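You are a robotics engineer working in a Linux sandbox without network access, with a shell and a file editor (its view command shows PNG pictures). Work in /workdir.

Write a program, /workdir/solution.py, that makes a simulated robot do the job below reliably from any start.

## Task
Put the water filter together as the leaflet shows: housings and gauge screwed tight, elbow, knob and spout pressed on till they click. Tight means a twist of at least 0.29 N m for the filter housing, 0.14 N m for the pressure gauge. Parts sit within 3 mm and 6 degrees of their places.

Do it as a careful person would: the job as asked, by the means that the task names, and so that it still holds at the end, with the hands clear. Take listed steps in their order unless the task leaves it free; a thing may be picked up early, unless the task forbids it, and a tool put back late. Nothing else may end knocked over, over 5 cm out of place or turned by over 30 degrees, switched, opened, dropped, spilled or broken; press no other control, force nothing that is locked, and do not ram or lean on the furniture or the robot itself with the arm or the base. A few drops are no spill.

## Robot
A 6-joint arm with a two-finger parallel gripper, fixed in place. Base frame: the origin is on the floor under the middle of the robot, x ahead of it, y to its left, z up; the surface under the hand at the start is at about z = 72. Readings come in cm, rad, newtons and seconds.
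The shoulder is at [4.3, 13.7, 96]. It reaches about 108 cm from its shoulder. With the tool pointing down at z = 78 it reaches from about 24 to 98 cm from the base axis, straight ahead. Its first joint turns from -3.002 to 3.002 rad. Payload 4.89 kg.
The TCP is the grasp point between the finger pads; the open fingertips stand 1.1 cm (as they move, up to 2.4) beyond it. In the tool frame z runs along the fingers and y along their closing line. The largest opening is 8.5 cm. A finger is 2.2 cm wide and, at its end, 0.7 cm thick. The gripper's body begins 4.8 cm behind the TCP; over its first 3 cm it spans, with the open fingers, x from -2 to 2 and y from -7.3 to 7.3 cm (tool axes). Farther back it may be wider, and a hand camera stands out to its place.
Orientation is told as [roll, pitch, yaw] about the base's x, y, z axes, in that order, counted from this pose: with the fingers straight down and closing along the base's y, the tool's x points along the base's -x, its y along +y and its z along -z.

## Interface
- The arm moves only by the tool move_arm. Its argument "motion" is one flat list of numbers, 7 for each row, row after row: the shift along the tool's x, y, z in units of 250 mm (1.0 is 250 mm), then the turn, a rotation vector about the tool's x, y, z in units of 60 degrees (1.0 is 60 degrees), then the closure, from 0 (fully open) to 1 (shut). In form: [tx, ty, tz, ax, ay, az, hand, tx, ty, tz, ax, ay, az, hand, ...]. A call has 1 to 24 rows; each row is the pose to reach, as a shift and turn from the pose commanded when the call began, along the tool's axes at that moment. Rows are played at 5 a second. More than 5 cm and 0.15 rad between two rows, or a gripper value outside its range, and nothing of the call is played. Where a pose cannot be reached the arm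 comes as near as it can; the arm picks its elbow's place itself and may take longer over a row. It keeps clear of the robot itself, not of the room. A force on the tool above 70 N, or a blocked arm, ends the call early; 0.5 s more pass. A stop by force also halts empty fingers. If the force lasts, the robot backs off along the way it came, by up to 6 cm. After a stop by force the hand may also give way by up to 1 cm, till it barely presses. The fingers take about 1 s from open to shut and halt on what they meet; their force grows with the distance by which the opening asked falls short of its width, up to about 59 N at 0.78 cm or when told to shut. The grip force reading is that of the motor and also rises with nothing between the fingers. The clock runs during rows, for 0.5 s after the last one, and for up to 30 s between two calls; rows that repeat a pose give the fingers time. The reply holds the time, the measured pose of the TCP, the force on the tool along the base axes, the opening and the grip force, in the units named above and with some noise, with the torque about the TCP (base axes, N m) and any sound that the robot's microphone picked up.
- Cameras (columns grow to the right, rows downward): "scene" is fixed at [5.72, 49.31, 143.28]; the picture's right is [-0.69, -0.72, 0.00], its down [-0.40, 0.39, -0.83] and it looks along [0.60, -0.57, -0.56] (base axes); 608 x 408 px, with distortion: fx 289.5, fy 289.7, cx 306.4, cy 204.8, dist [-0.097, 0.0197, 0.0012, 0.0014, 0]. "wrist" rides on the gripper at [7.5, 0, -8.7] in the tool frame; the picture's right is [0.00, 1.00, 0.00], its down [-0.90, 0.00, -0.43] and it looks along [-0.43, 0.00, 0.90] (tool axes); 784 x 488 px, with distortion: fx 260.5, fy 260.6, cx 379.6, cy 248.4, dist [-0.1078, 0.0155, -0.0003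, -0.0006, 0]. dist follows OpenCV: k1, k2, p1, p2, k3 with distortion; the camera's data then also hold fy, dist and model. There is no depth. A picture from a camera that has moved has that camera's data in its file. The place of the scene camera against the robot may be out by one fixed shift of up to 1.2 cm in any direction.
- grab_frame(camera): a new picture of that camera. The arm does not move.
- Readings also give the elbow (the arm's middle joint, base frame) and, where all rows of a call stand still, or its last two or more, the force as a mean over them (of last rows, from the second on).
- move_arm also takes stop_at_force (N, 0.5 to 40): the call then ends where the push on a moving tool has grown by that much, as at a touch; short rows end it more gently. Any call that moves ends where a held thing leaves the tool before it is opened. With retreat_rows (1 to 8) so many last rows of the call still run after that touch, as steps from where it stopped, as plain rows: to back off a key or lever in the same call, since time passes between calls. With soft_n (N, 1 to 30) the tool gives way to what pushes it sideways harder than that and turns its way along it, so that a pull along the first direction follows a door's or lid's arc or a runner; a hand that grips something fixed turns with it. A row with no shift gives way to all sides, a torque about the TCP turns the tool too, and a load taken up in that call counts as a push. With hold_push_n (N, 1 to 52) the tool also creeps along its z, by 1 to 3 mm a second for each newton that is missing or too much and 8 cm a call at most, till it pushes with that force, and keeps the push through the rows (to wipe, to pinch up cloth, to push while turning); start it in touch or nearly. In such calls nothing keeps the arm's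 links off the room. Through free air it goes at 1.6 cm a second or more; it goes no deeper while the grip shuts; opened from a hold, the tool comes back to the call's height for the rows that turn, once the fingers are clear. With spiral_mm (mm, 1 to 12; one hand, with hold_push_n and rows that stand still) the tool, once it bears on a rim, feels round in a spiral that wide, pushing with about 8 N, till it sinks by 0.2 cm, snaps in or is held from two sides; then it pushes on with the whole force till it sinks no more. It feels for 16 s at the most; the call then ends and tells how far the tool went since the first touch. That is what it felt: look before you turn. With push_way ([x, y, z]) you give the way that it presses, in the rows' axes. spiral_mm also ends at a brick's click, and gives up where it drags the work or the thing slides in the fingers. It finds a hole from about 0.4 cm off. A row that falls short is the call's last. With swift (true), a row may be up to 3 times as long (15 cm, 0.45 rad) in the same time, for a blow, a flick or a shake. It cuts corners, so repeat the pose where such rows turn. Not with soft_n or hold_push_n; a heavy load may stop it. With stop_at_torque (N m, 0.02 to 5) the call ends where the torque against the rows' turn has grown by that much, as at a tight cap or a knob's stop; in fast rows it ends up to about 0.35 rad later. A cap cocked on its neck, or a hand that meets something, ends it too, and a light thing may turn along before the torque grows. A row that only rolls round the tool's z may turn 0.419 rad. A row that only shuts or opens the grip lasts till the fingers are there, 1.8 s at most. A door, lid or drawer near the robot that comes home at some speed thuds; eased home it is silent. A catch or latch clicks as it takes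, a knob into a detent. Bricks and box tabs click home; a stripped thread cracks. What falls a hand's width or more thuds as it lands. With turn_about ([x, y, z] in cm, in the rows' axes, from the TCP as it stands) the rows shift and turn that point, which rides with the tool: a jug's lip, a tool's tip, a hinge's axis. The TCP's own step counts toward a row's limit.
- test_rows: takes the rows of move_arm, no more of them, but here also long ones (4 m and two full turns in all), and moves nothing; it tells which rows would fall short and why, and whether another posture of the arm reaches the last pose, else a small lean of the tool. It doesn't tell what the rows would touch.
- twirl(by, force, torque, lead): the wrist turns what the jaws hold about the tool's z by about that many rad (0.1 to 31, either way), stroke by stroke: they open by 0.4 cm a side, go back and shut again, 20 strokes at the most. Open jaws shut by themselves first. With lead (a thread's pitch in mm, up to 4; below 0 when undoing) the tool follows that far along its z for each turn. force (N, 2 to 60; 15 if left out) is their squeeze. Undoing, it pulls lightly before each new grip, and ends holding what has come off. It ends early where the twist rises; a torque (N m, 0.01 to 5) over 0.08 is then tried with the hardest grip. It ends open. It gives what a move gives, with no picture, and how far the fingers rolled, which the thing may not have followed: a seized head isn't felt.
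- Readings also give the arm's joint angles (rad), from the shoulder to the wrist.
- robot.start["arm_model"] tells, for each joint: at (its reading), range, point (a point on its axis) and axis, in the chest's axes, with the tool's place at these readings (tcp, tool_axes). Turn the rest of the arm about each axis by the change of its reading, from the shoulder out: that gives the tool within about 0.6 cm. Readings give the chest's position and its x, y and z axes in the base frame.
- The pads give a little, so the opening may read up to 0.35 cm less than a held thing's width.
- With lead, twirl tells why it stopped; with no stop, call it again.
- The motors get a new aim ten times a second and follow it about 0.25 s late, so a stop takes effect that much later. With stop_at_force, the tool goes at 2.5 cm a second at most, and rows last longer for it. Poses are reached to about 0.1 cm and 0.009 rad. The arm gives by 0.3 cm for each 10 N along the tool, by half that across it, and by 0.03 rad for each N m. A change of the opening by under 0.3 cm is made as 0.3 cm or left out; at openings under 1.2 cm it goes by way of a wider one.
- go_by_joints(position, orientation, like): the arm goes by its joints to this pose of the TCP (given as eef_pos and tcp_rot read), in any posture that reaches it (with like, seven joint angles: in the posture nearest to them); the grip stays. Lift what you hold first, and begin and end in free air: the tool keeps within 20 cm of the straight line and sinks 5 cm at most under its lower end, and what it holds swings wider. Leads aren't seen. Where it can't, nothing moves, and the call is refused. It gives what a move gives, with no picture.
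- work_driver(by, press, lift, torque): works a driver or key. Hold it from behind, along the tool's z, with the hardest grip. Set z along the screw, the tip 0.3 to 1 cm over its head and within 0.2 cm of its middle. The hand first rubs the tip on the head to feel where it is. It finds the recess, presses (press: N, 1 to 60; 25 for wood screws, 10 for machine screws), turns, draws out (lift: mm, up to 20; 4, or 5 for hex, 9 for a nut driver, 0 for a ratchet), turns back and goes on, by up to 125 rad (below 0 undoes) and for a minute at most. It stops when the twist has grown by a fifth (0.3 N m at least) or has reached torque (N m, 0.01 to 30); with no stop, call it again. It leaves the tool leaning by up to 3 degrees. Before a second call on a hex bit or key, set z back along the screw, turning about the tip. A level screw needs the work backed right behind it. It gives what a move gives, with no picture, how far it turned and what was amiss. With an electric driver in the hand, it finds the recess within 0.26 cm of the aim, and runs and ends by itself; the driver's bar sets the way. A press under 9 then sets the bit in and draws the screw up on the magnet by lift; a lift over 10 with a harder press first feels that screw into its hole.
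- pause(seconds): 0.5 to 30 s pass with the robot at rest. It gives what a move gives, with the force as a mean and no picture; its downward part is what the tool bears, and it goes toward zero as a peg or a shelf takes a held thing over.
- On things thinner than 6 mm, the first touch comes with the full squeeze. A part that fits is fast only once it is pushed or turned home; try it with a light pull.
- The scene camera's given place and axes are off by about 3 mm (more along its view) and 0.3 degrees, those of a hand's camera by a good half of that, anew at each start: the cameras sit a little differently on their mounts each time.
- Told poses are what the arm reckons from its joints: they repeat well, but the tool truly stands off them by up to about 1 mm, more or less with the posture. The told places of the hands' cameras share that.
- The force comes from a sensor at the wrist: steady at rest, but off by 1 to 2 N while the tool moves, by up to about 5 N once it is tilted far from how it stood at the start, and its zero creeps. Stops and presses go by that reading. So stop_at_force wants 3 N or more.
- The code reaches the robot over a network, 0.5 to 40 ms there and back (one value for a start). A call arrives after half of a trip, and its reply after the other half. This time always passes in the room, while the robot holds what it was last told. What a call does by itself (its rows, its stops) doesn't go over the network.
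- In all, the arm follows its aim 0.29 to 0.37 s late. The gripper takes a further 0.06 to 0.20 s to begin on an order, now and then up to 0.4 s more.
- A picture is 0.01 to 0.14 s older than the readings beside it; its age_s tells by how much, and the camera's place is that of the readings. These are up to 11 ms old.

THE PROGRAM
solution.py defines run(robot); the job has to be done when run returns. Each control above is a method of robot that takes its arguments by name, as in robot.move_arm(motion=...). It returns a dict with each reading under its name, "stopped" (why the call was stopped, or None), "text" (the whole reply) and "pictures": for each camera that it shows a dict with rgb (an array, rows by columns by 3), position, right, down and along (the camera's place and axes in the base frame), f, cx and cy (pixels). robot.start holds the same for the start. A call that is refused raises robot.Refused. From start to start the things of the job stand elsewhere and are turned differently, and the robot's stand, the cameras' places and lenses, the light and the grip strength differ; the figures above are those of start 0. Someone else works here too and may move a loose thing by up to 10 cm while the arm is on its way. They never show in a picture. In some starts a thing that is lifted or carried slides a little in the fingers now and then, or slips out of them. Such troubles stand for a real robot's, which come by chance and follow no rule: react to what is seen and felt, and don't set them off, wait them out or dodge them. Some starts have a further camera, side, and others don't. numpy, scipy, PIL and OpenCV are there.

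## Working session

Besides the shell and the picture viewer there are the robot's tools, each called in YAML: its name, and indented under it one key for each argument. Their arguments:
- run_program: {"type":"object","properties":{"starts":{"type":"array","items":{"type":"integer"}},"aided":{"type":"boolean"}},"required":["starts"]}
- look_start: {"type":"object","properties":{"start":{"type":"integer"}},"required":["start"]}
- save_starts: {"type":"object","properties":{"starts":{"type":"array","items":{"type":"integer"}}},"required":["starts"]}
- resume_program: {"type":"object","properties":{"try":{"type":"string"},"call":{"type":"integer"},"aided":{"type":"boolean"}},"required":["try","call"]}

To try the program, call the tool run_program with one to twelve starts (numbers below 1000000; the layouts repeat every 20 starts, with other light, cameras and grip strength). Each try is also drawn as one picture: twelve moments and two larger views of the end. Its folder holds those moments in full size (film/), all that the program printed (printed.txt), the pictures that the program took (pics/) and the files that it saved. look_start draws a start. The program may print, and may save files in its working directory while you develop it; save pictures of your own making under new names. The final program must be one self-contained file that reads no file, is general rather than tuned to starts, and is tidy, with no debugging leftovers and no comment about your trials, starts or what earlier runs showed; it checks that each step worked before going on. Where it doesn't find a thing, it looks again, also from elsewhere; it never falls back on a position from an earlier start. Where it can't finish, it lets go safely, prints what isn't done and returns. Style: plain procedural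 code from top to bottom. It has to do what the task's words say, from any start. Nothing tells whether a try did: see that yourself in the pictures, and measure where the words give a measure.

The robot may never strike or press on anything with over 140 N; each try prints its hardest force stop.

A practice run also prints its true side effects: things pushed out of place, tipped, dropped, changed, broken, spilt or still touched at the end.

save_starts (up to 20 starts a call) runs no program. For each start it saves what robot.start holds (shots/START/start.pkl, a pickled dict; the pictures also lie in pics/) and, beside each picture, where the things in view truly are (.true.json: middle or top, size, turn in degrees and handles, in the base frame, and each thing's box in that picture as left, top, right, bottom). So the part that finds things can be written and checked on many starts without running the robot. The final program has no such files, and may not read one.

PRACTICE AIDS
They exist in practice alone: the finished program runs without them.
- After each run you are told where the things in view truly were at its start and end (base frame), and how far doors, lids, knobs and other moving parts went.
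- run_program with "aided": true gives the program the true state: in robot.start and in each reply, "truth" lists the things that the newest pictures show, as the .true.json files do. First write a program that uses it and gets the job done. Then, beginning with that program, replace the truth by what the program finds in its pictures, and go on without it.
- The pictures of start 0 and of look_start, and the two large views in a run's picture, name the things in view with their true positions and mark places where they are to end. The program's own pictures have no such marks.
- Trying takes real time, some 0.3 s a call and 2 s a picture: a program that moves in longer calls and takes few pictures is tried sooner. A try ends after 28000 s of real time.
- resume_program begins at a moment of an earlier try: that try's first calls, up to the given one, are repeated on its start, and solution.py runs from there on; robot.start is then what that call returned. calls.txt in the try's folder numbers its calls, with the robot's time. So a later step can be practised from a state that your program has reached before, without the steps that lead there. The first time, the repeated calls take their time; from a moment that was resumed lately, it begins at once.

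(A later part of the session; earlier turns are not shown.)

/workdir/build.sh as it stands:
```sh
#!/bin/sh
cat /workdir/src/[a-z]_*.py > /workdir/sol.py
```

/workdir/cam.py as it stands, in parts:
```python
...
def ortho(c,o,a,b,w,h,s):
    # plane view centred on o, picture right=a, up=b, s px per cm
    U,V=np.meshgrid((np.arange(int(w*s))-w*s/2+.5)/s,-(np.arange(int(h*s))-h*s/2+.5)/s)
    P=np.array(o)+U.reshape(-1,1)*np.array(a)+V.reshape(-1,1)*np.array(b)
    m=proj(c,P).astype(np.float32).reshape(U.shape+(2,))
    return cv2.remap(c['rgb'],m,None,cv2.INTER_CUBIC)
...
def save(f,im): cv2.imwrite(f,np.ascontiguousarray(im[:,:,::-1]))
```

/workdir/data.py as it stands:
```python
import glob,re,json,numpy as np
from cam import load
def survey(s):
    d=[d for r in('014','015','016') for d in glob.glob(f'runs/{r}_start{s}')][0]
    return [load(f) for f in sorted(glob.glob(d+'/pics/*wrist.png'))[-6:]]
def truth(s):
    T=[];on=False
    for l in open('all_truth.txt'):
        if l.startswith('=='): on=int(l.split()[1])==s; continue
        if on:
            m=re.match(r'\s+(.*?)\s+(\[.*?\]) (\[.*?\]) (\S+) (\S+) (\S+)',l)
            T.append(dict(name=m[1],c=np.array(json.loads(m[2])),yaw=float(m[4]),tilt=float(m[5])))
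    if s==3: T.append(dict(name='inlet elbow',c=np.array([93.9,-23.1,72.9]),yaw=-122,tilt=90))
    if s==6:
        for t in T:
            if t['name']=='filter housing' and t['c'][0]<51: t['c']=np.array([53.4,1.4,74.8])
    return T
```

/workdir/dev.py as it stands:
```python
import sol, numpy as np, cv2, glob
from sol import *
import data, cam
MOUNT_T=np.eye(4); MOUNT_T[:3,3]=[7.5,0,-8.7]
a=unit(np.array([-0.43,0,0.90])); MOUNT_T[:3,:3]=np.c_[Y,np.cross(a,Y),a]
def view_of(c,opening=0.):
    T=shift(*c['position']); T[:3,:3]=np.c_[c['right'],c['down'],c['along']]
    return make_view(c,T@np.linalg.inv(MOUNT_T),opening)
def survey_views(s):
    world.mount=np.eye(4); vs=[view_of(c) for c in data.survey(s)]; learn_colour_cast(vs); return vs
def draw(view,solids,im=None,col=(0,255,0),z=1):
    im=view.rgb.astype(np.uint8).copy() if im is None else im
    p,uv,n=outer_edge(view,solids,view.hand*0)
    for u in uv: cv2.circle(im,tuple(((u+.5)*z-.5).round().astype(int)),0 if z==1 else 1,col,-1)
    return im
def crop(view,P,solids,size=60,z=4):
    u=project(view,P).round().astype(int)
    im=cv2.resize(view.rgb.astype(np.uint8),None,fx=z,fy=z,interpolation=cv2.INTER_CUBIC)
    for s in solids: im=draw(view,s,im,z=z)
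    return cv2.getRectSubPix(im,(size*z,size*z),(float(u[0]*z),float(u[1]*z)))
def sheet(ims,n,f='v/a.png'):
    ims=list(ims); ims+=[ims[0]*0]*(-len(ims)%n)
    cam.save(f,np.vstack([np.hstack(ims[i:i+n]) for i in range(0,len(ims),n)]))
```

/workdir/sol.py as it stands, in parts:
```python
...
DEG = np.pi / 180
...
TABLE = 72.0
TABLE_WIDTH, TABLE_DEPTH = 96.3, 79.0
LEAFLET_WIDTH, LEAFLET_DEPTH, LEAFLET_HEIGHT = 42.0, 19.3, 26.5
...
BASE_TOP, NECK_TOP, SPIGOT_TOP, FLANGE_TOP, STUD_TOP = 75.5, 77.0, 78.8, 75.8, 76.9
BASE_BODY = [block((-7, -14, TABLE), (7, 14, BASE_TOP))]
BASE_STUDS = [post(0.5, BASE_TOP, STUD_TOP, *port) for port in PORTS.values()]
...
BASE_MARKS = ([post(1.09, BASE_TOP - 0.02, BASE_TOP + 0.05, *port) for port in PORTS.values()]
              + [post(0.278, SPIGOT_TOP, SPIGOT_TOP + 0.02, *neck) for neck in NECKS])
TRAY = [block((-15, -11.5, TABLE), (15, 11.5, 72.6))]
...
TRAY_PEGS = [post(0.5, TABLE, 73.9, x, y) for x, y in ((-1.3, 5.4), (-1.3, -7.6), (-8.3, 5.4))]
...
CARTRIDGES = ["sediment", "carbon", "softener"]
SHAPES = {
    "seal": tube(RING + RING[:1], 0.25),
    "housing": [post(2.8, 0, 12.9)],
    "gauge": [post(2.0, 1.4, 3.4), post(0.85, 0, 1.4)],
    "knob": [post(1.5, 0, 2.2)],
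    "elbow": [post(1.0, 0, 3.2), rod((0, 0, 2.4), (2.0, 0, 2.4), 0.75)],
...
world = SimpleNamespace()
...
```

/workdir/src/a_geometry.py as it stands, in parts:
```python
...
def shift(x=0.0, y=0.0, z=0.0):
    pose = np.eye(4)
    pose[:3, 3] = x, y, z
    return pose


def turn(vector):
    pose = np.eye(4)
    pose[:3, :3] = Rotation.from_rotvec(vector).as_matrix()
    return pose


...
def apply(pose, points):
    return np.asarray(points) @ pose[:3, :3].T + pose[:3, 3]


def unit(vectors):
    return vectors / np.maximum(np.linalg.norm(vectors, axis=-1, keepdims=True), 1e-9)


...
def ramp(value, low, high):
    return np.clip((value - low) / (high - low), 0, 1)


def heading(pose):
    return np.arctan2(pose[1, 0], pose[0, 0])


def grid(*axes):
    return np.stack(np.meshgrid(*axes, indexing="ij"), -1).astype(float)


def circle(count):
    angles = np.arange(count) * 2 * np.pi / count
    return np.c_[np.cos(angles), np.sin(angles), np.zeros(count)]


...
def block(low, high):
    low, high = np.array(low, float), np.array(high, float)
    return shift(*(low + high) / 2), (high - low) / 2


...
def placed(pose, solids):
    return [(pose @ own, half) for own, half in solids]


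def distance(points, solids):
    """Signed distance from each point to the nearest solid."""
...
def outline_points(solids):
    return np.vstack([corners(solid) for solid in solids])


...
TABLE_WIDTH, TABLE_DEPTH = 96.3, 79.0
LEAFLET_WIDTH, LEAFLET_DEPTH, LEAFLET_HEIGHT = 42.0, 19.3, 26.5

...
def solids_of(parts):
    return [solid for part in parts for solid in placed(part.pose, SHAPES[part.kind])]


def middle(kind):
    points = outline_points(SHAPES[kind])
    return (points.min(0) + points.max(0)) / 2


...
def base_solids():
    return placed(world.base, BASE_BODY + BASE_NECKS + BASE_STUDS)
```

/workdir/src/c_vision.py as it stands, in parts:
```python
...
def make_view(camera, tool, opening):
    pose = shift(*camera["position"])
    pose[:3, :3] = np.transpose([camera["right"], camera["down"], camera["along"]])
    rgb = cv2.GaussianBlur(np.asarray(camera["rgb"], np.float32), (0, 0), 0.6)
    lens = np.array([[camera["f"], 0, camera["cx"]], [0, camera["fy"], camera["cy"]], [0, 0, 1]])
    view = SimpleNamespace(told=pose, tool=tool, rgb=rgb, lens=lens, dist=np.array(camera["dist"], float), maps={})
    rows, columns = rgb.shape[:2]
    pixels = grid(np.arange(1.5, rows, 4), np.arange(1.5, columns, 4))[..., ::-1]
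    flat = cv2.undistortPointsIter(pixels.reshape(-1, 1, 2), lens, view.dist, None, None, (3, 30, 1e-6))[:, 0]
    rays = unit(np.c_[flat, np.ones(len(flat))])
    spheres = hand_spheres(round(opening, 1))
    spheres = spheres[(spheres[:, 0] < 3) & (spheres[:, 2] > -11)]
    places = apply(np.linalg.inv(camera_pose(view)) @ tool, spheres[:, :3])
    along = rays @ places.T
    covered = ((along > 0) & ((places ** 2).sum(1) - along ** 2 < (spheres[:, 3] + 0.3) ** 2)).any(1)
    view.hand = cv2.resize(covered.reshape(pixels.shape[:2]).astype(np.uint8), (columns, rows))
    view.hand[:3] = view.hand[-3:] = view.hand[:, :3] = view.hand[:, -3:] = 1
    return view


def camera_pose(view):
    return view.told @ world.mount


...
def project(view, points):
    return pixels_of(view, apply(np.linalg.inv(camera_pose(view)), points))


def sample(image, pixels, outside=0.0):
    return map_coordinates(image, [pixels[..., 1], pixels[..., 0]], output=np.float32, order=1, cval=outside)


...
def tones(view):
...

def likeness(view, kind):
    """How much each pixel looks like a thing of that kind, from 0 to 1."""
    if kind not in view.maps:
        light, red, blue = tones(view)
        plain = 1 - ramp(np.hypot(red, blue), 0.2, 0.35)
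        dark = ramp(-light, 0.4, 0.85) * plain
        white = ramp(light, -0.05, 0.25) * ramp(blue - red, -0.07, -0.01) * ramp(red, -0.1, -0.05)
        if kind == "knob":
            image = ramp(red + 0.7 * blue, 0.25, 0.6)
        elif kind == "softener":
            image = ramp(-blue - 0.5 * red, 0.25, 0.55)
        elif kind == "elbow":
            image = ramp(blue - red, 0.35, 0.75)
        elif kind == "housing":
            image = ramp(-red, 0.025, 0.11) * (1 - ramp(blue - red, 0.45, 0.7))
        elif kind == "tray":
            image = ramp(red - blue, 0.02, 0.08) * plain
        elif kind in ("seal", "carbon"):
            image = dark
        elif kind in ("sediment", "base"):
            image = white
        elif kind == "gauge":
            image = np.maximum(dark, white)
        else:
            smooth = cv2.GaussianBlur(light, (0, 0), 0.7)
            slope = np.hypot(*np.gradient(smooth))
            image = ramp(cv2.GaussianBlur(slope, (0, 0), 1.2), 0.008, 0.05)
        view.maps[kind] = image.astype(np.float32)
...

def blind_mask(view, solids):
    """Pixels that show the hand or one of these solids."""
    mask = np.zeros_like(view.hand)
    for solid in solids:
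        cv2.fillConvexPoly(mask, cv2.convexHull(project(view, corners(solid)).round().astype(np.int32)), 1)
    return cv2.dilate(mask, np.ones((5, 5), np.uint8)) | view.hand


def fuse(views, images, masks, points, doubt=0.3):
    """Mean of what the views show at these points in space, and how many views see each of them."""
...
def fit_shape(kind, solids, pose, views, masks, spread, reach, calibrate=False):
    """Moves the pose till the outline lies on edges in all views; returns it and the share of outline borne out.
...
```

View /workdir/v/a.png

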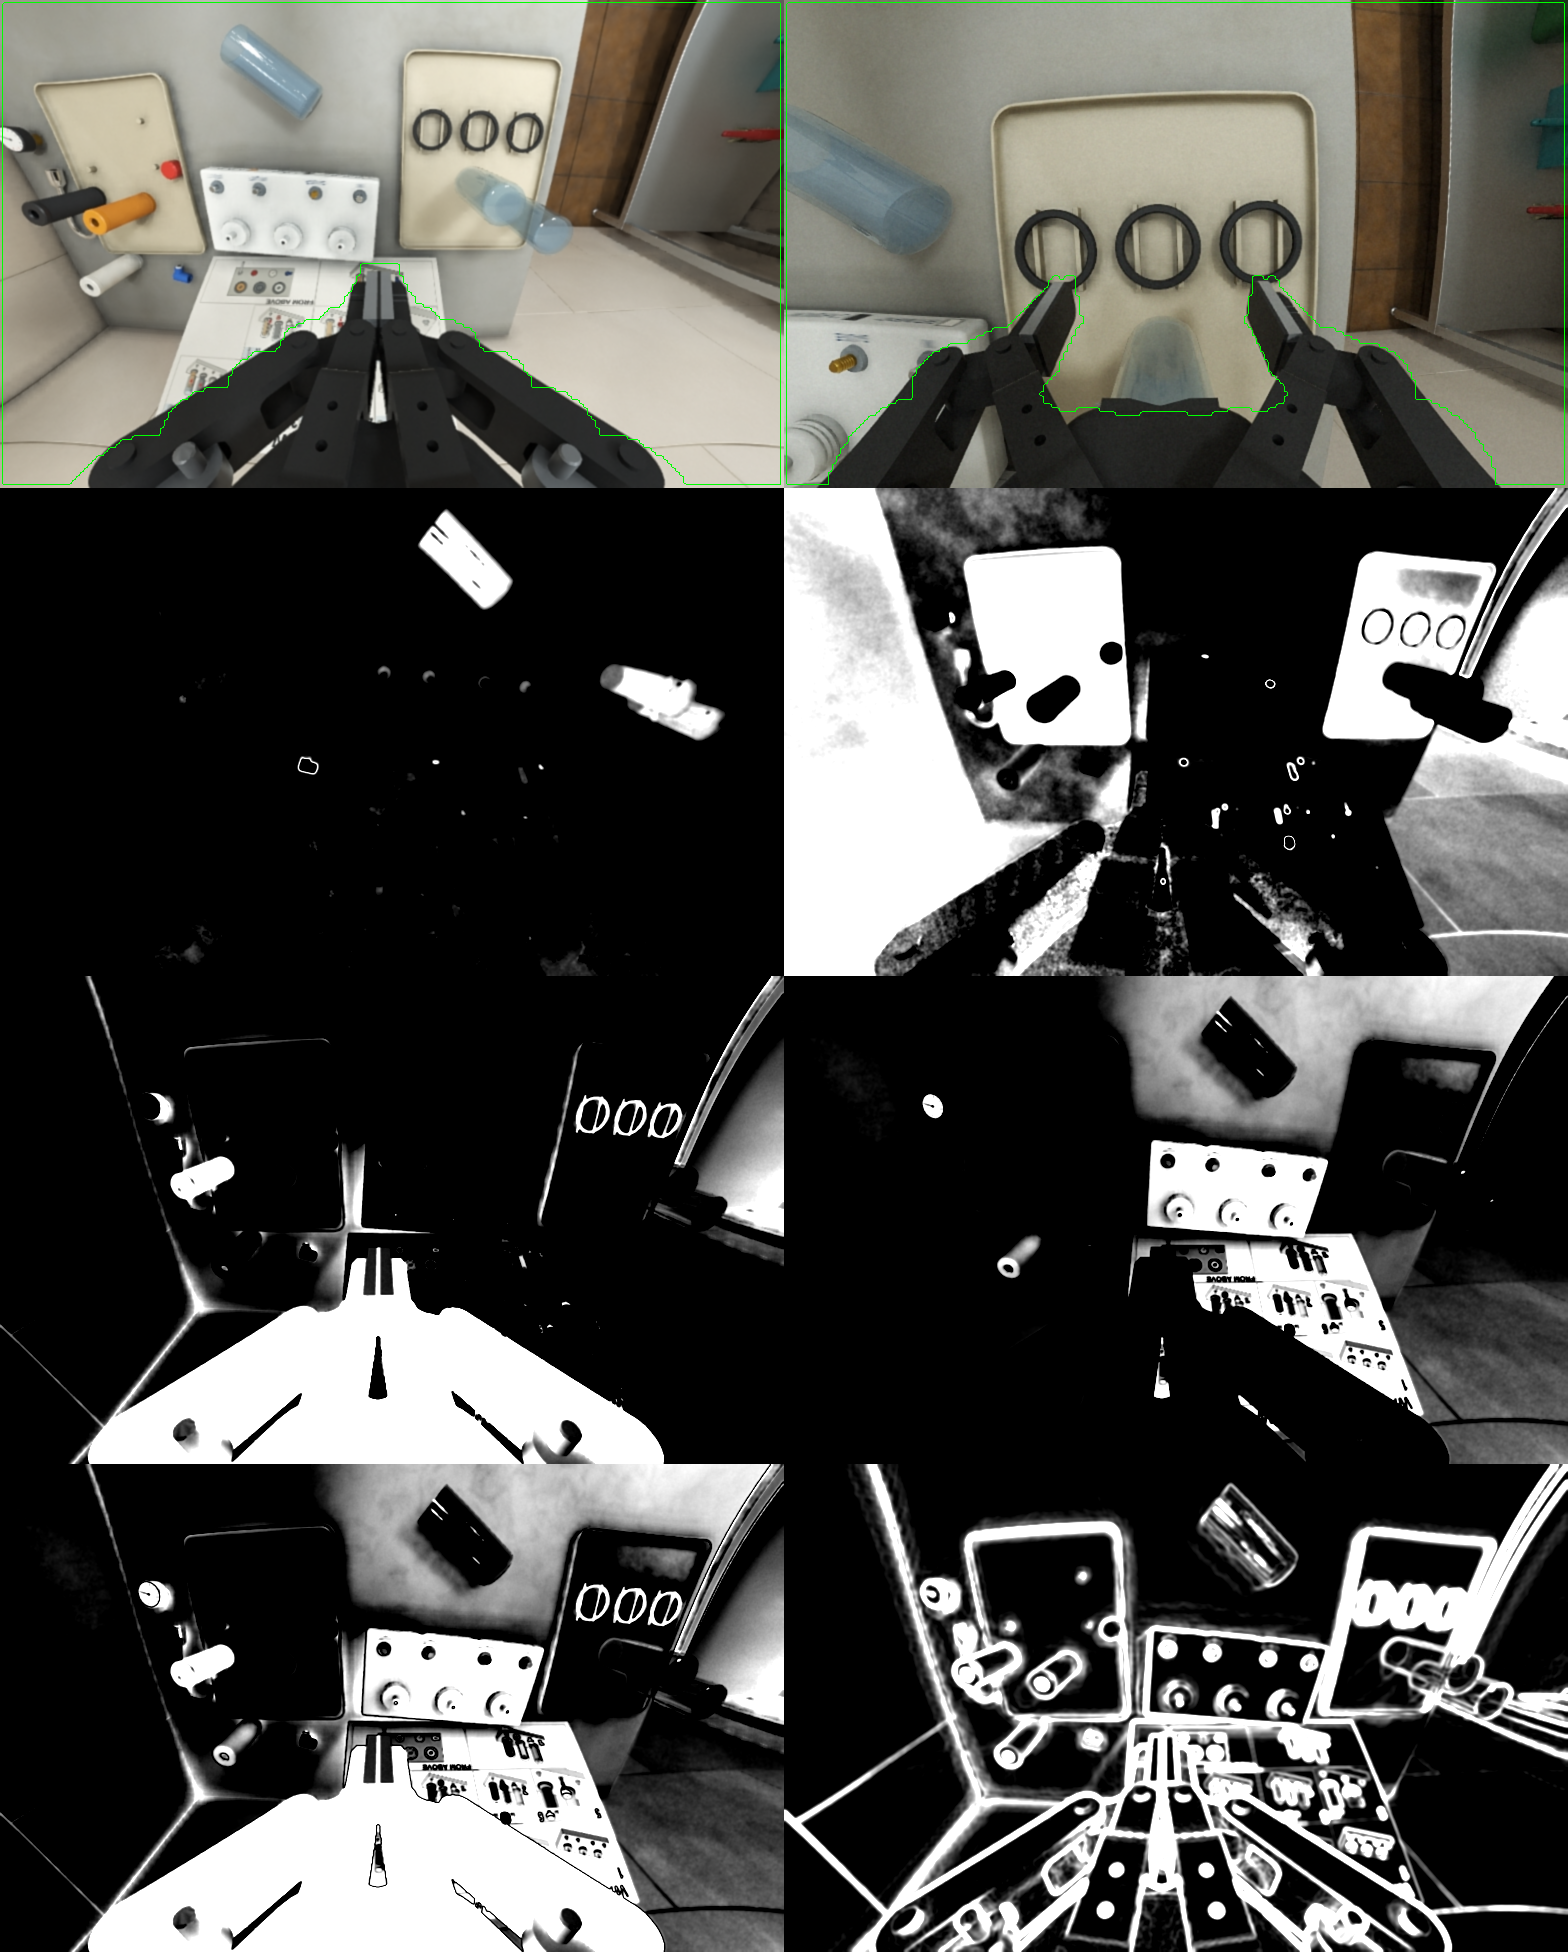

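```bash
cd /workdir; python3 - <<'E'
import re
s=open('src/c_vision.py').read()
s=s.replace("(spheres[:, 3] + 0.3) ** 2","(spheres[:, 3] + margin) ** 2")
s=s.replace("    along = rays @ places.T\n","    along = rays @ places.T\n    margin = np.where(spheres[:, 3] > 0.8, 0.55, 0.25)\n")
s=s.replace("""        white = ramp(light, -0.05, 0.25) * ramp(blue - red, -0.07, -0.01) * ramp(red, -0.1, -0.05)
""","""        white = ramp(light - surroundings(light), 0.0, 0.25) * ramp(blue - red, -0.12, -0.04) * ramp(red, -0.1, -0.05)
""")
s=s.replace('''elif kind in ("sediment", "base"):''','''elif kind == "sediment":''')
s=s.replace('''def likeness(view, kind):''','''def surroundings(light):
    small = cv2.resize(np.clip(128 + 80 * light, 0, 255).astype(np.uint8), None, fx=0.25, fy=0.25)
    return (cv2.resize(cv2.medianBlur(small, 31), light.shape[::-1]).astype(np.float32) - 128) / 80


def likeness(view, kind):''')
open('src/c_vision.py','w').write(s)
E
cat > src/d_find.py <<'E'
# ---------------------------------------------------------------- finding things

CELL = 0.4
UPRIGHT, FLIPPED, LYING = np.eye(4), turn(np.pi * X), turn(np.pi / 2 * X)
RESTS = {
    "seal": [UPRIGHT],
    "housing": [UPRIGHT, LYING],
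    "gauge": [UPRIGHT, turn(55 * DEG * X), LYING, FLIPPED],
    "knob": [UPRIGHT, LYING],
    "elbow": [LYING, LYING.T, UPRIGHT, FLIPPED, turn(65 * DEG * Y)],
    "spout": [LYING, LYING.T],
    **{kind: [UPRIGHT, LYING] for kind in CARTRIDGES},
}
FINDING_ORDER = ["softener", "knob", "elbow", "housing", "carbon", "seal", "sediment", "gauge", "spout"]
KEYED = ("elbow", "spout")


def layer(low, high, height):
    return grid(np.arange(low[0], high[0], CELL), np.arange(low[1], high[1], CELL), [height])[:, :, 0]


def stencil(solids, height, border=1.2):
    """A pattern that answers to the solids' cross-section standing out from what lies around it."""
    reach = (np.ceil((abs(outline_points(solids)[:, :2]).max() + border) / CELL) + 0.01) * CELL
    gap = distance(layer((-reach, -reach), (reach, reach + 0.0), height), solids)
    inside, around = ramp(-gap, -0.15, 0.15), 1.0 * ((gap > 0.35) & (gap < border))
    return (inside / inside.sum() - around / around.sum()).astype(np.float32)


def respond(image, pattern):
    return cv2.filter2D(image, -1, pattern, borderType=cv2.BORDER_CONSTANT)


def best_cell(scores, points):
    index = np.unravel_index(scores.argmax(), scores.shape)
    return scores[index], points[index]


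def find_flat(image, points, solids, height, cut_outs=(), weight=0.0):
    """Score and pose of the best match of a large flat thing that stands about square to the robot."""
    best = []
    for yaw in np.arange(-14, 15, 2) * DEG:
        scores = respond(image, stencil(placed(turn(yaw * Z), solids), height, 1.6))
        if cut_outs:
            scores -= weight * respond(image, stencil(placed(turn(yaw * Z), cut_outs), height))
        score, (x, y, _) = best_cell(scores, points)
        best.append((score, shift(x, y) @ turn(yaw * Z)))
    return max(best, key=lambda item: item[0])


def find_base(views):
    points = layer((35, -45), (110, 45), BASE_TOP)
    image, _ = fuse(views, [np.clip(tones(view)[0], -0.6, 0.6) for view in views], [view.hand for view in views], points)
    _, pose = find_flat(image, points, BASE_BODY, BASE_TOP - 1, BASE_MARKS[:4], 0.7)
    return fit_base(pose, views, [view.hand for view in views], 1.0)


def fit_base(pose, views, masks, reach, calibrate=False):
    studs = placed(pose, BASE_STUDS)
    masks = [mask | blind_mask(view, studs, 1) for view, mask in zip(views, masks)]
    return fit_shape("base", BASE_MARKS, pose, views, masks, [1, 1, 1e-4, 1e-5, 1e-5, 0.1], reach, calibrate)


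def contrast(views, inner, outer):
    """Colour steps between pairs of points, taken over the views that see both; the first tone keeps its sign."""
    total = count = 0
    for view in views:
        a, b = project(view, inner), project(view, outer)
        free = (sample(view.hand, a, 1) == 0) & (sample(view.hand, b, 1) == 0)
        steps = np.stack([sample(tone, a) - sample(tone, b) for tone in tones(view)], -1)
        total = total + (np.clip(steps * (1, 4, 4), -0.5, 0.5) * free[..., None]).sum(-2)
        count = count + free.sum(-1)
    return total / (count[..., None] + 5)


def find_room(views):
    """The table stands in a corner of two walls, and the leaflet leans on the back one."""
    base_x, base_y = world.base[:2, 3]
    lefts = base_y + np.arange(28, 60, 0.25)
    edge = grid(base_x + np.arange(-30, 15), lefts, [TABLE])[:, :, 0].swapaxes(0, 1)
    corner = edge - TABLE_WIDTH * Y
    steps = contrast(views, edge - 0.5 * Y, edge + 0.5 * Y)[:, 0] + contrast(views, corner - 1.5 * Y, corner)[:, 0]
    left = lefts[steps.argmax()]

    slope = np.array([LEAFLET_DEPTH, 0, LEAFLET_HEIGHT])
    feet = grid(base_x + np.arange(4, 20, 0.25), base_y + np.arange(-10, 20, 0.25), [TABLE])
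    line = feet + np.linspace(0.03, 0.6, 14)[:, None] * slope
    steps = sum(contrast(views, line + side * (LEAFLET_WIDTH / 2 - 0.3) * Y,
                         line + side * (LEAFLET_WIDTH / 2 + 0.3) * Y)[..., 0] for side in (-1, 1))
    foot = best_cell(steps, feet[:, :, 0])[1]
    lean = shift(*foot + slope / 2) @ turn(np.arctan2(LEAFLET_DEPTH, LEAFLET_HEIGHT) * Y)
    world.leaflet = placed(lean, [(np.eye(4), np.array([0.3, LEAFLET_WIDTH / 2, np.linalg.norm(slope) / 2]))])
    back = foot[0] + LEAFLET_DEPTH
    world.low, world.high = np.array([back - TABLE_DEPTH, left - TABLE_WIDTH]), np.array([back, left])


def find_trays(views):
    """One tray lies on each side of the base; the right one has pegs."""
    points = layer(world.low - 3, world.high + 3, TABLE + 1.0)
    masks = [blind_mask(view, world.leaflet + base_solids()) for view in views]
    image, _ = fuse(views, [likeness(view, "tray") for view in views], masks, points)
    world.trays = []
    for side, extras in ((1, []), (-1, TRAY_PEGS)):
        on_side = (side * (points[..., 1] - world.base[1, 3]) > 0) & (points[..., 1] > world.low[1] + 1)
        score, pose = find_flat(image * on_side, points, TRAY[:1], TABLE + 0.3)
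        if score > 0.2:
            world.trays.append(placed(pose, TRAY + extras))


def resting(kind, rest, yaw):
    """Pose of a part that rests this way at height zero, with its middle over the origin."""
    pose = turn(yaw * Z) @ rest @ shift(*-middle(kind))
    return shift(z=-outline_points(placed(pose, SHAPES[kind]))[:, 2].min()) @ pose


@lru_cache(maxsize=None)
def stencils(kind, rest_index):
    """For each turn of a resting part: its pose and the patterns of its cross-sections by height."""
    rest = RESTS[kind][rest_index]
    alike = kind not in KEYED and abs(rest[2, 2]) > 0.9
    full = 2 * np.pi if kind in KEYED + ("gauge",) else np.pi
    found = []
    for yaw in [0.0] if alike else np.arange(0, full, (6 if kind in ("spout", "housing") else 12) * DEG):
        pose = resting(kind, rest, yaw)
        solids = placed(pose, SHAPES[kind])
        top = outline_points(solids)[:, 2].max()
        heights = np.array([0.15, 0.45, 0.75, 0.97]) * top if top > 8 else [solids[0][0][2, 3]]
        found.append((pose, [(round(height, 1), stencil(solids, height)) for height in heights]))
    return found


def proposals(kind, views, masks, low, high):
    """The likeliest resting poses of a part of that kind within the bounds, best first, with their scores."""
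    images = [likeness(view, kind) for view in views]
    points = layer(low - 8, high + 8, TABLE)
    within = ((points[..., :2] >= low) & (points[..., :2] <= high)).all(-1)
    slices, found = {}, []
    for rest_index, floor in product(range(len(RESTS[kind])), (0.0, 0.6, 1.4) if kind == "seal" else (0.3,)):
        for pose, patterns in stencils(kind, rest_index):
            scores = 0
            for height, pattern in patterns:
                if floor + height not in slices:
                    slices[floor + height] = fuse(views, images, masks, points + (floor + height) * Z)[0]
                scores = scores + respond(slices[floor + height], pattern) / len(patterns)
            score, place = best_cell(scores * within, points)
            found.append((score, rest_index, shift(*place + floor * Z) @ pose))
    found.sort(key=lambda item: -item[0])
    kept = []
    for score, rest_index, pose in found:
        if score > max(0.6 * found[0][0], 0.05) and len(kept) < 8 and not any(
                rest_index == index and abs(pose - other)[:3, :3].max() < 0.5 and abs(pose - other)[:3, 3].max() < 3
                for _, index, other in kept):
            kept.append((score, rest_index, pose))
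    return [(score, pose) for score, _, pose in kept]


def hiding(view, targets, solids):
    """Those of the solids that stand between the camera and the target points."""
    eye = camera_pose(view)[:3, 3]
    sight = targets + np.arange(1.5, 25, 0.7)[:, None, None] * unit(eye - targets)
    return [solid for solid in solids if distance(sight, [solid]).min() < 0.2]


def fit_part(kind, pose, views, others, reach):
    targets = outline_points(placed(pose, SHAPES[kind]))
    targets = targets[::len(targets) // 24 + 1]
    masks = [blind_mask(view, hiding(view, targets, others)) for view in views]
    return fit_shape(kind, SHAPES[kind], pose, views, masks, [1, 1, 1, 0.15, 0.15, 0.15], reach)


def end_tones(part, views, masks):
    """For a part's mouth and its top, the mean tones seen in the middle of that end."""
    length = outline_points(SHAPES[part.kind])[:, 2].max()
    radius = {"housing": 1.2, "knob": 0.25, "gauge": 1.2}[part.kind]
    found = []
    for height, outward in ((0.0, -1), (length, 1)):
        values = []
        for view, mask in zip(views, masks):
            points = apply(part.pose, circle(12) * radius + height * Z)
            facing = outward * unit(camera_pose(view)[:3, 3] - points[0]) @ part.pose[:3, 2]
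            if (abs(facing) if part.kind == "housing" else facing) > 0.25:
                pixels = project(view, points)
                values += list(np.transpose([sample(tone, pixels) for tone in tones(view)])[sample(mask, pixels, 1) == 0])
        found.append(np.median(values, axis=0) if len(values) > 4 else None)
    return found


def find_part(kind, views, others, low, high):
    """The best part of that kind within the bounds that is none of the others, or None."""
    fixed = world.leaflet + base_solids() + solids_of(others)
    clutter = [solid for tray in world.trays for solid in tray[1:]] if kind == "spout" else []
    masks = [blind_mask(view, fixed + clutter) for view in views]
    best = None
    for score, pose in proposals(kind, views, masks, np.maximum(low, world.low), np.minimum(high, world.high)):
        pose, support = fit_part(kind, pose, views, fixed, 0.9)
        part = SimpleNamespace(kind=kind, pose=pose, score=score, support=support, merit=score + support)
        if best is None or part.merit > best.merit:
            best = part
    return best


E
sed -i 's/^def blind_mask(view, solids):/def blind_mask(view, solids, margin=2):/; s/np.ones((5, 5), np.uint8)/np.ones((2 * margin + 1,) * 2, np.uint8)/' src/c_vision.py; ./build.sh
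cat > t4.py <<'E'
from dev import *
import time,sys,pickle
for s in map(int,sys.argv[1:]):
    t=time.time(); vs=survey_views(s); T=data.truth(s)
    world.base,sup=find_base(vs); b=[t for t in T if 'base' in t['name']][0]
    world.base,sup2=fit_base(world.base,vs,[v.hand for v in vs],.5,True)
    find_room(vs); find_trays(vs)
    print(s,'base err',(world.base[:2,3]-b['c'][:2]).round(2),round(heading(world.base)/DEG-90-b['yaw'],1),round(sup,2),round(sup2,2),'mount',world.mount[:3,3].round(2),'room',world.low.round(1),world.high.round(1),'leaf',world.leaflet[0][0][:2,3].round(1),'trays',[(tr[0][0][:2,3].round(1).tolist(),round(heading(tr[0][0])/DEG-90)) for tr in world.trays],round(time.time()-t,1))
    pickle.dump(vars(world),open(f'v/w{s}.pk','wb'))
E
python3 t4.py $(seq 0 19)
```

```text
0 base err [-46.81 -58.88] -13.7 0.07 0.08 mount [-0.05  0.   -0.03] room [ -5.4 -87. ] [73.6  9.3] leaf [ 63.9 -35.5] trays [([63.2, -15.2], -88), ([61.2, -74.8], -90)] 1.0
1 base err [-51.12 -55.96] -12.4 0.1 0.1 mount [-0. -0.  0.] room [ -9.8 -87. ] [69.2  9.3] leaf [ 59.6 -45.9] trays [([69.6, -16.0], -104), ([47.2, -74.4], -94)] 1.0
2 base err [-36.8  -54.35] -13.8 0.0 0.0 mount [-0.01  0.   -0.  ] room [-10.9 -89. ] [68.1  7.3] leaf [ 58.4 -52.7] trays [([56.9, -20.4], -92), ([55.7, -56.4], -90)] 1.0
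3 base err [-37.2 -43.4] -14.0 0.0 0.0 mount [-0. -0.  0.] room [ -5.2 -93.3] [73.8  3. ] leaf [ 64.2 -40.5] trays [([62.2, -29.5], -94), ([61.8, -81.1], -90)] 1.0
4 base err [-51.18 -38.37] -6.8 0.1 0.08 mount [-0.01 -0.03  0.04] room [ -9.4 -94.2] [69.6  2.1] leaf [ 60.  -52.6] trays [([57.6, -33.6], -90), ([41.6, -70.0], -78)] 1.0
5 base err [-42.2 -53.4] -14.0 0.0 0.0 mount [0. 0. 0.] room [-11.2 -86.8] [67.8  9.5] leaf [ 58.2 -50.2] trays [([56.2, -19.4], -88), ([55.4, -56.6], -90)] 1.0
6 base err [-32.2 -38.4] -14.0 0.0 0.0 mount [0. 0. 0.] room [-11.7 -86.3] [67.3 10. ] leaf [ 57.6 -31. ] trays [([55.3, -34.9], -90), ([56.9, -72.9], -104)] 1.0
7 base err [-52.2 -43.4] -14.0 0.0 0.0 mount [0. 0. 0.] room [ -9.7 -87.8] [69.3  8.5] leaf [ 59.6 -39.8] trays [([57.3, -33.2], -90)] 1.0
8 base err [-46.31 -58.32] -12.5 0.24 0.24 mount [-0.01 -0.   -0.  ] room [-20.6 -88.9] [58.4  7.4] leaf [ 48.7 -50.4] trays [] 1.0
9 base err [-36. -53.] -18.0 0.0 0.0 mount [0. 0. 0.] room [  -9.5 -106. ] [69.6 -9.8] leaf [ 59.9 -52.2] trays [([58.0, -20.6], -92), ([44.0, -69.8], -104)] 1.0
10 base err [-41.8 -44.3] -13.0 0.0 0.0 mount [0. 0. 0.] room [ -9.7 -85.3] [69.3 11. ] leaf [ 59.7 -38.7] trays [([58.1, -27.5], -94), ([49.3, -71.5], -100)] 1.1
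11 base err [-42.2 -53.4] -14.0 0.0 0.0 mount [0. 0. 0.] room [ -6.2 -94.8] [72.8  1.5] leaf [ 63.2 -52.2] trays [([61.6, -20.6], -88), ([46.8, -57.0], -76)] 1.0
12 base err [-40.7 -37.9] -9.0 0.0 0.0 mount [0. 0. 0.] room [  -6.5 -102. ] [72.6 -5.8] leaf [ 62.9 -44.8] trays [([60.2, -33.0], -90), ([49.4, -70.2], -104)] 1.0
13 base err [-42.2 -48.4] -14.0 0.0 0.0 mount [0. 0. 0.] room [ -7.2 -83.3] [71.8 13. ] leaf [ 62.2 -35. ] trays [([61.0, -22.3], -96), ([50.2, -69.1], -104)] 1.0
14 base err [-47.2 -48.4] -14.0 0.0 0.0 mount [-0. -0.  0.] room [ -5.2 -82.8] [73.8 13.5] leaf [ 64.1 -37. ] trays [([71.4, -24.6], -90), ([46.6, -57.0], -76)] 1.0
15 base err [-41.49 -48.16] -13.9 0.0 0.0 mount [-0. -0. -0.] room [ -4.9 -83.3] [74.1 13. ] leaf [ 64.4 -35.5] trays [([63.7, -22.3], -104), ([50.1, -68.7], -104)] 1.0
16 base err [-52.2 -48.4] -14.0 0.0 0.0 mount [0. 0. 0.] room [ -5.2 -83. ] [73.8 13.2] leaf [ 64.2 -48.8] trays [([70.2, -25.2], -76), ([46.6, -57.6], -76)] 1.0
17 base err [-42.2 -53.4] -14.0 0.0 0.0 mount [-0. -0.  0.] room [-10.9 -87.3] [68.1  9. ] leaf [ 58.4 -53. ] trays [([60.9, -22.3], -94), ([55.7, -56.3], -90)] 1.0
18 base err [-37.2 -38.4] -14.0 0.0 0.0 mount [0. 0. 0.] room [ -7.  -85.6] [72.  10.8] leaf [ 62.4 -39.8] trays [([59.7, -33.3], -90), ([49.3, -70.9], -104)] 1.0
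19 base err [-40.6 -54. ] -19.0 0.0 0.0 mount [0. 0. 0.] room [-10.4 -83.3] [68.6 13. ] leaf [ 58.9 -50.7] trays [([59.8, -20.7], -88), ([43.4, -68.3], -104)] 1.0/workdir/sol.py:496: RuntimeWarning: invalid value encountered in divide
  return (inside / inside.sum() - around / around.sum()).astype(np.float32)
```

```bash
cd /workdir; sed -i 's/BASE_BODY, BASE_TOP - 1, BASE_MARKS/BASE_BODY, BASE_TOP, BASE_MARKS/; s/(reach, reach + 0.0)/(reach, reach)/' src/d_find.py; ./build.sh; python3 t4.py $(seq 0 19)
```

```text
0 base err [ 0.03 -0.12] 0.3 0.83 0.95 mount [-0.    0.05 -0.17] room [ 28.4 -39.5] [107.4  56.8] leaf [97.8 17.3] trays [([73.0, 42.7], -88), ([69.8, -15.3], -88)] 1.3
1 base err [-0.22  0.05] -0.3 0.81 0.95 mount [ 0.    0.09 -0.22] room [ 33.4 -39.4] [112.4  56.9] leaf [102.7  17.4] trays [([78.0, 42.0], -92), ([78.4, -15.6], -90)] 1.2
2 base err [-0.1  -0.11] -0.3 0.48 0.96 mount [-0.01  0.25 -0.55] room [ 18.2 -44.5] [97.2 51.8] leaf [87.6 12.3] trays [([63.6, 36.9], -88), ([63.6, -20.7], -90)] 1.2
3 base err [ 0.13 -0.07] 0.0 0.65 0.94 mount [ 0.01  0.13 -0.28] room [ 19.1 -54.5] [98.1 41.8] leaf [88.5  6.3] trays [([62.5, 27.3], -86), ([63.7, -30.3], -90)] 1.2
4 base err [-0.15 -0.1 ] 0.4 0.87 0.93 mount [ 0.01 -0.01 -0.04] room [ 33.1 -59.4] [112.1  36.9] leaf [102.5  -2.6] trays [([77.3, 22.8], -90), ([78.5, -35.6], -90)] 1.2
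5 base err [-0.31  0.08] 0.0 0.89 0.96 mount [-0.02  0.03 -0.08] room [ 23.4 -44.3] [102.4  52. ] leaf [92.8 12.5] trays [([67.2, 38.3], -92), ([67.6, -18.9], -88)] 1.2
6 base err [-0.09 -0.22] 0.0 0.86 0.93 mount [-0.03  0.04 -0.05] room [ 13.2 -59.6] [92.2 36.7] leaf [82.5 -2.8] trays [([56.6, 23.0], -86), ([58.6, -35.8], -90)] 1.2
7 base err [-0.36 -0.05] 0.0 0.84 0.95 mount [ 0.02 -0.01 -0.05] room [ 32.9 -54.4] [111.9  41.9] leaf [102.2   2.4] trays [([78.3, 27.4], -90), ([75.5, -27.0], -94)] 1.1
8 base err [-0.12  0.03] 0.3 0.7 0.95 mount [ 0.05  0.08 -0.23] room [ 28.8 -39.3] [107.8  57. ] leaf [98.2 18.2] trays [([72.2, 42.5], -94), ([72.6, -17.1], -94)] 1.2
9 base err [-0.11 -0.08] -0.1 0.86 0.97 mount [-0.03  0.08 -0.16] room [ 18.2 -44.4] [97.2 51.9] leaf [87.5 12.4] trays [([61.2, 38.2], -92), ([61.6, -21.0], -94)] 1.1
10 base err [-0.33  0.07] 0.3 0.87 0.96 mount [ 0.01  0.04 -0.13] room [ 22.5 -54.4] [101.5  41.9] leaf [91.9  2.6] trays [([67.1, 27.4], -94), ([67.1, -28.2], -90)] 1.1
11 base err [-0.09  0.04] 0.0 0.96 0.96 mount [0.02 0.01 0.01] room [ 23.4 -44.4] [102.4  51.9] leaf [92.8 12.4] trays [([68.8, 37.4], -90), ([68.8, -20.6], -90)] 1.2
12 base err [-0.19 -0.07] -0.2 0.83 0.94 mount [-0.03 -0.04  0.1 ] room [ 23.1 -59.2] [102.1  37.1] leaf [92.4 -2.7] trays [([68.1, 23.4], -92), ([61.3, -34.6], -76)] 1.2
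13 base err [-0.17 -0.01] 0.0 0.75 0.96 mount [ 0.01  0.09 -0.25] room [ 22.8 -49.4] [101.8  46.9] leaf [92.2  7.4] trays [([68.2, 32.4], -90), ([64.6, -23.2], -90)] 1.1
14 base err [-0.27 -0.08] -0.0 0.94 0.95 mount [ 0.01  0.02 -0.04] room [ 27.7 -49.5] [106.7  46.8] leaf [97.1  7.3] trays [([72.3, 33.1], -94), ([94.7, -36.5], -90)] 1.1
15 base err [0.12 0.2 ] -0.0 0.78 0.91 mount [ 0.02  0.03 -0.15] room [ 23.2 -49.2] [102.2  47.1] leaf [92.5  7.6] trays [([66.6, 32.6], -88), ([66.6, -24.6], -90)] 1.1
16 base err [-0.15 -0.1 ] 0.1 0.87 0.96 mount [-0.    0.06 -0.16] room [ 32.9 -49.5] [111.9  46.8] leaf [102.2   7.3] trays [([74.7, 31.5], -96), ([74.7, -24.5], -80)] 1.1
17 base err [ 0.01 -0.11] 0.0 0.76 0.94 mount [-0.01  0.12 -0.27] room [ 24.3 -44.5] [103.3  51.8] leaf [93.6 13. ] trays [([68.5, 37.3], -90), ([67.7, -22.7], -94)] 1.1
18 base err [-0.29 -0.01] -0.0 0.81 0.93 mount [ 0.    0.08 -0.22] room [ 18.2 -59.4] [97.2 36.9] leaf [87.6 -3.6] trays [([63.2, 22.0], -92), ([86.4, -46.4], -90)] 1.1
19 base err [ 0.08 -0.1 ] -0.4 0.93 0.96 mount [-0.02  0.02 -0.05] room [ 23.5 -44.4] [102.5  51.9] leaf [92.8 12.2] trays [([67.7, 37.8], -88), ([68.9, -20.6], -90)] 1.1
```

```bash
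cd /workdir; python3 - <<'E'
from cam import *
import data
ims=[]
for s,xc,yc in ((4,104.2,-2.6),(12,94.2,-2.6),(6,84.2,-2.6)):
    c=data.survey(s)[3]
    im=ortho(c,[xc,yc+21,85],[1,0,0],[0,0,1],32,32,14); im=grid(im,14,1); ims.append(im)
ims2=[]
for s,xc,yc in ((0,99.2,17.4),(1,104.2,17.4),(8,99.8,18.1)):
    c=data.survey(s)[5]
    im=ortho(c,[xc,yc-21,85],[1,0,0],[0,0,1],32,32,14); im=grid(im,14,1); ims2.append(im)
save('v/a.png',np.vstack([np.hstack(ims),np.hstack(ims2)]))
E
```

```text
(no output)
```

View /workdir/v/a.png

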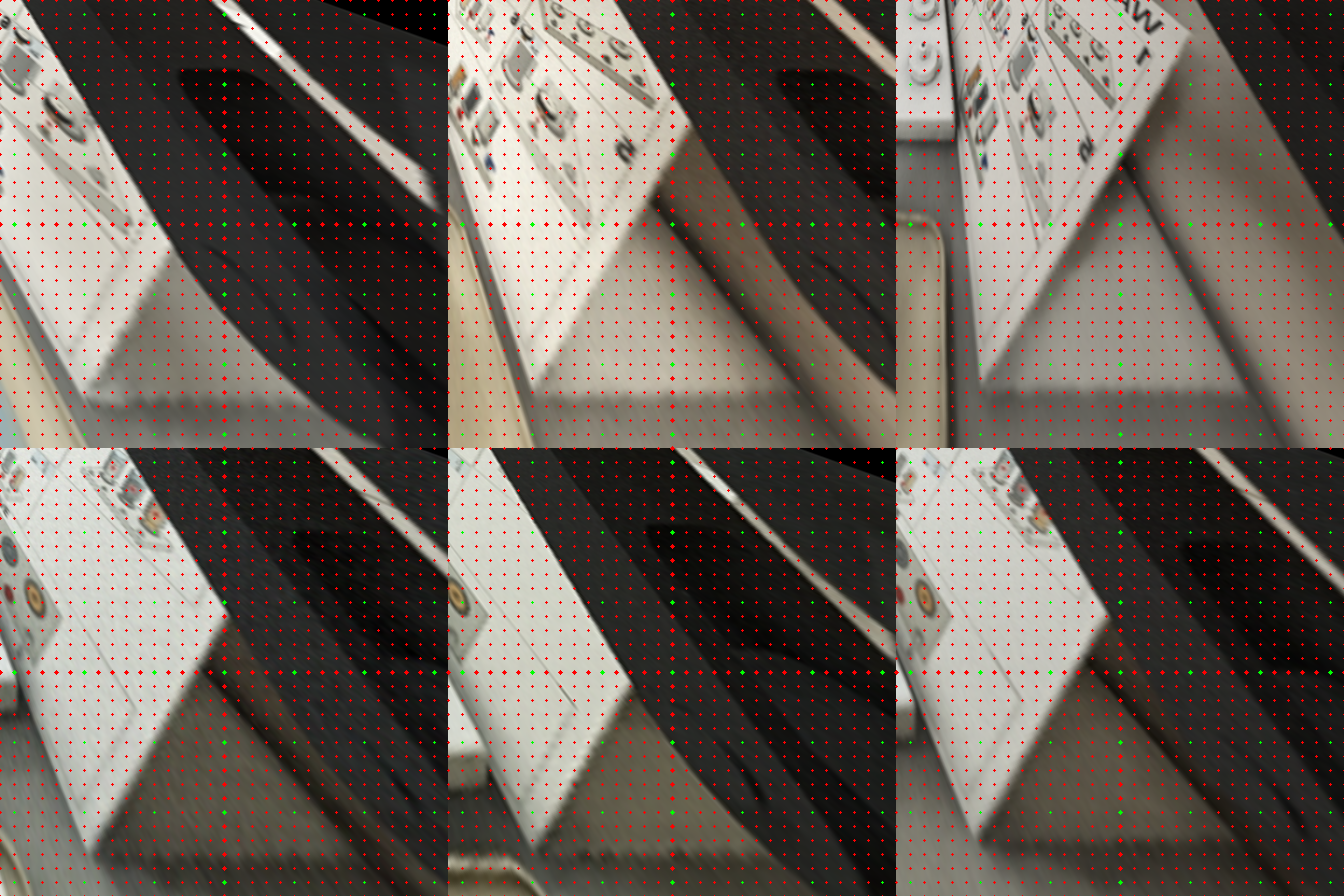

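```bash
cd /workdir; python3 - <<'E'
s=open('src/d_find.py').read()
a=s.index('def find_flat'); b=s.index('def fit_base')
s=s[:a]+'''def find_flat(cues, points):
    """Score and pose of a large thing that stands about square to the robot; a cue is an image, solids and a height."""
    best = []
    for yaw in np.arange(-14, 15, 2) * DEG:
        scores = sum(respond(image, stencil(placed(turn(yaw * Z), solids), height)) for image, solids, height in cues)
        score, (x, y, _) = best_cell(scores, points)
        best.append((score, shift(x, y) @ turn(yaw * Z)))
    return max(best, key=lambda item: item[0])


def find_base(views):
    points, masks = layer((35, -45), (110, 45), BASE_TOP), [view.hand for view in views]
    image, _ = fuse(views, [np.clip(tones(view)[0], -0.6, 0.6) for view in views], masks, points)
    _, pose = find_flat([(image, BASE_BODY, BASE_TOP), (-0.7 * image, BASE_MARKS[:4], BASE_TOP)], points)
    return fit_base(pose, views, masks, 1.0)


'''+s[b:]
a=s.index('    slope = np.array([LEAFLET_DEPTH'); b=s.index('def resting')
s=s[:a]+'''    slope = np.array([LEAFLET_LEAN, 0, LEAFLET_HEIGHT])
    feet = grid(base_x + np.arange(4, 20, 0.25), base_y + np.arange(-10, 20, 0.25), [TABLE])
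    line = feet + np.linspace(0.03, 0.6, 14)[:, None] * slope
    steps = sum(contrast(views, line + side * (LEAFLET_WIDTH / 2 - 0.3) * Y,
                         line + side * (LEAFLET_WIDTH / 2 + 0.3) * Y)[..., 0] for side in (-1, 1))
    foot, half = best_cell(steps, feet[:, :, 0])[1], LEAFLET_WIDTH / 2
    face = placed(turn(np.arctan2(LEAFLET_LEAN, LEAFLET_HEIGHT) * Y),
                  [block((-0.2, -half, 0), (0.5, half, np.linalg.norm(slope)))])
    world.leaflet = placed(shift(*foot), face + [block((0, -half, 0), (LEAFLET_DEPTH, half, 0.5))])
    back = foot[0] + LEAFLET_DEPTH
    world.low, world.high = np.array([back - TABLE_DEPTH, left - TABLE_WIDTH]), np.array([back, left])


def find_trays(views):
    """One tray lies on each side of the base; the right one has pegs."""
    points = layer(world.low - 3, world.high + 3, TABLE + 1.2)
    masks = [blind_mask(view, world.leaflet + base_solids()) for view in views]
    beige, edges = (fuse(views, [likeness(view, kind) for view in views], masks, points)[0] for kind in ("tray", "spout"))
    world.trays = []
    for side, extras in ((1, []), (-1, TRAY_PEGS)):
        on_side = (side * (points[..., 1] - world.base[1, 3]) > 0) & (points[..., 1] > world.low[1] + 1)
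        cues = [(beige * on_side, TRAY[:1], TABLE + 0.3), (2 * edges * on_side, TRAY[1:], TABLE + 1.2)]
        score, pose = find_flat(cues, points)
        if score > 0.4:
            world.trays.append(placed(pose, TRAY + extras))


'''+s[b:]
open('src/d_find.py','w').write(s)
s=open('src/a_geometry.py').read()
s=s.replace("LEAFLET_WIDTH, LEAFLET_DEPTH, LEAFLET_HEIGHT = 42.0, 19.3, 26.5","LEAFLET_WIDTH, LEAFLET_DEPTH, LEAFLET_HEIGHT, LEAFLET_LEAN = 42.0, 19.3, 26.5, 15.0")
open('src/a_geometry.py','w').write(s)
s=open('src/c_vision.py').read()
s=s.replace("ramp(red - blue, 0.02, 0.08)","ramp(red - blue + 0.2 * light, -0.05, 0.2)")
open('src/c_vision.py','w').write(s)
E
./build.sh; python3 t4.py $(seq 0 19) | sed 's/base err.*room//'
```

```text
0  [ 29.4 -39.5] [108.4  56.8] leaf [96.8 17.3] trays [([72.8, 42.3], -88), ([69.6, -15.3], -88)] 1.2
1  [ 34.1 -39.4] [113.1  56.9] leaf [101.5  17.4] trays [([78.3, 42.4], -90), ([78.3, -15.6], -90)] 1.2
2  [ 19.5 -44.5] [98.5 51.8] leaf [86.8 12.3] trays [([63.7, 36.5], -88), ([63.7, -20.7], -90)] 1.2
3  [ 20.1 -54.5] [99.1 41.8] leaf [87.5  6.3] trays [([62.7, 27.3], -86), ([63.9, -30.7], -90)] 1.2
4  [ 34.1 -59.4] [113.1  36.9] leaf [101.5  -2.6] trays [([77.1, 22.8], -90), ([78.3, -35.6], -90)] 1.2
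5  [ 24.7 -44.3] [103.7  52. ] leaf [92.  12.5] trays [([66.9, 38.3], -92), ([67.7, -18.9], -88)] 1.2
6  [ 14.4 -59.6] [93.4 36.7] leaf [81.7 -2.8] trays [([56.6, 23.0], -86), ([58.6, -35.8], -90)] 1.2
7  [ 34.1 -54.4] [113.1  41.9] leaf [101.5   2.4] trays [([77.9, 27.4], -90), ([75.1, -30.2], -94)] 1.2
8  [ 29.8 -39.3] [108.8  57. ] leaf [97.2 18.2] trays [([72.4, 42.5], -94), ([72.8, -17.1], -94)] 1.2
9  [ 19.4 -44.4] [98.4 51.9] leaf [86.8 12.4] trays [([61.2, 38.2], -92), ([61.2, -21.0], -94)] 1.2
10  [ 24.  -54.4] [103.   41.9] leaf [91.4  2.6] trays [([67.0, 27.4], -94), ([67.0, -28.2], -90)] 1.2
11  [ 24.4 -44.4] [103.4  51.9] leaf [91.7 12.4] trays [([68.6, 37.4], -90), ([68.6, -20.6], -90)] 1.2
12  [ 24.3 -59.2] [103.3  37.1] leaf [91.6 -2.7] trays [([68.1, 23.4], -92), ([68.5, -35.4], -90)] 1.2
13  [ 24.3 -49.4] [103.3  46.9] leaf [91.7  7.4] trays [([68.1, 32.0], -90), ([64.5, -23.2], -90)] 1.2
14  [ 29.2 -49.5] [108.2  46.8] leaf [96.6  7.3] trays [([72.2, 33.1], -92), ([73.4, -25.7], -90)] 1.2
15  [ 24.4 -49.2] [103.4  47.1] leaf [91.7  7.6] trays [([66.6, 32.6], -88), ([66.6, -24.6], -90)] 1.2
16  [ 34.3 -49.5] [113.3  46.8] leaf [101.7   7.3] trays [([74.5, 31.5], -96), ([78.5, -25.7], -90)] 1.2
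17  [ 25.3 -44.5] [104.3  51.8] leaf [92.6 13.3] trays [([68.7, 37.3], -90), ([67.5, -22.7], -94)] 1.2
18  [ 20.  -59.4] [99.  36.9] leaf [87.3 -3.6] trays [([63.4, 22.4], -90), ([63.4, -35.2], -90)] 1.2
19  [ 24.5 -44.4] [103.5  51.9] leaf [91.8 12.4] trays [([67.5, 37.8], -86), ([68.7, -20.6], -90)] 1.2
```

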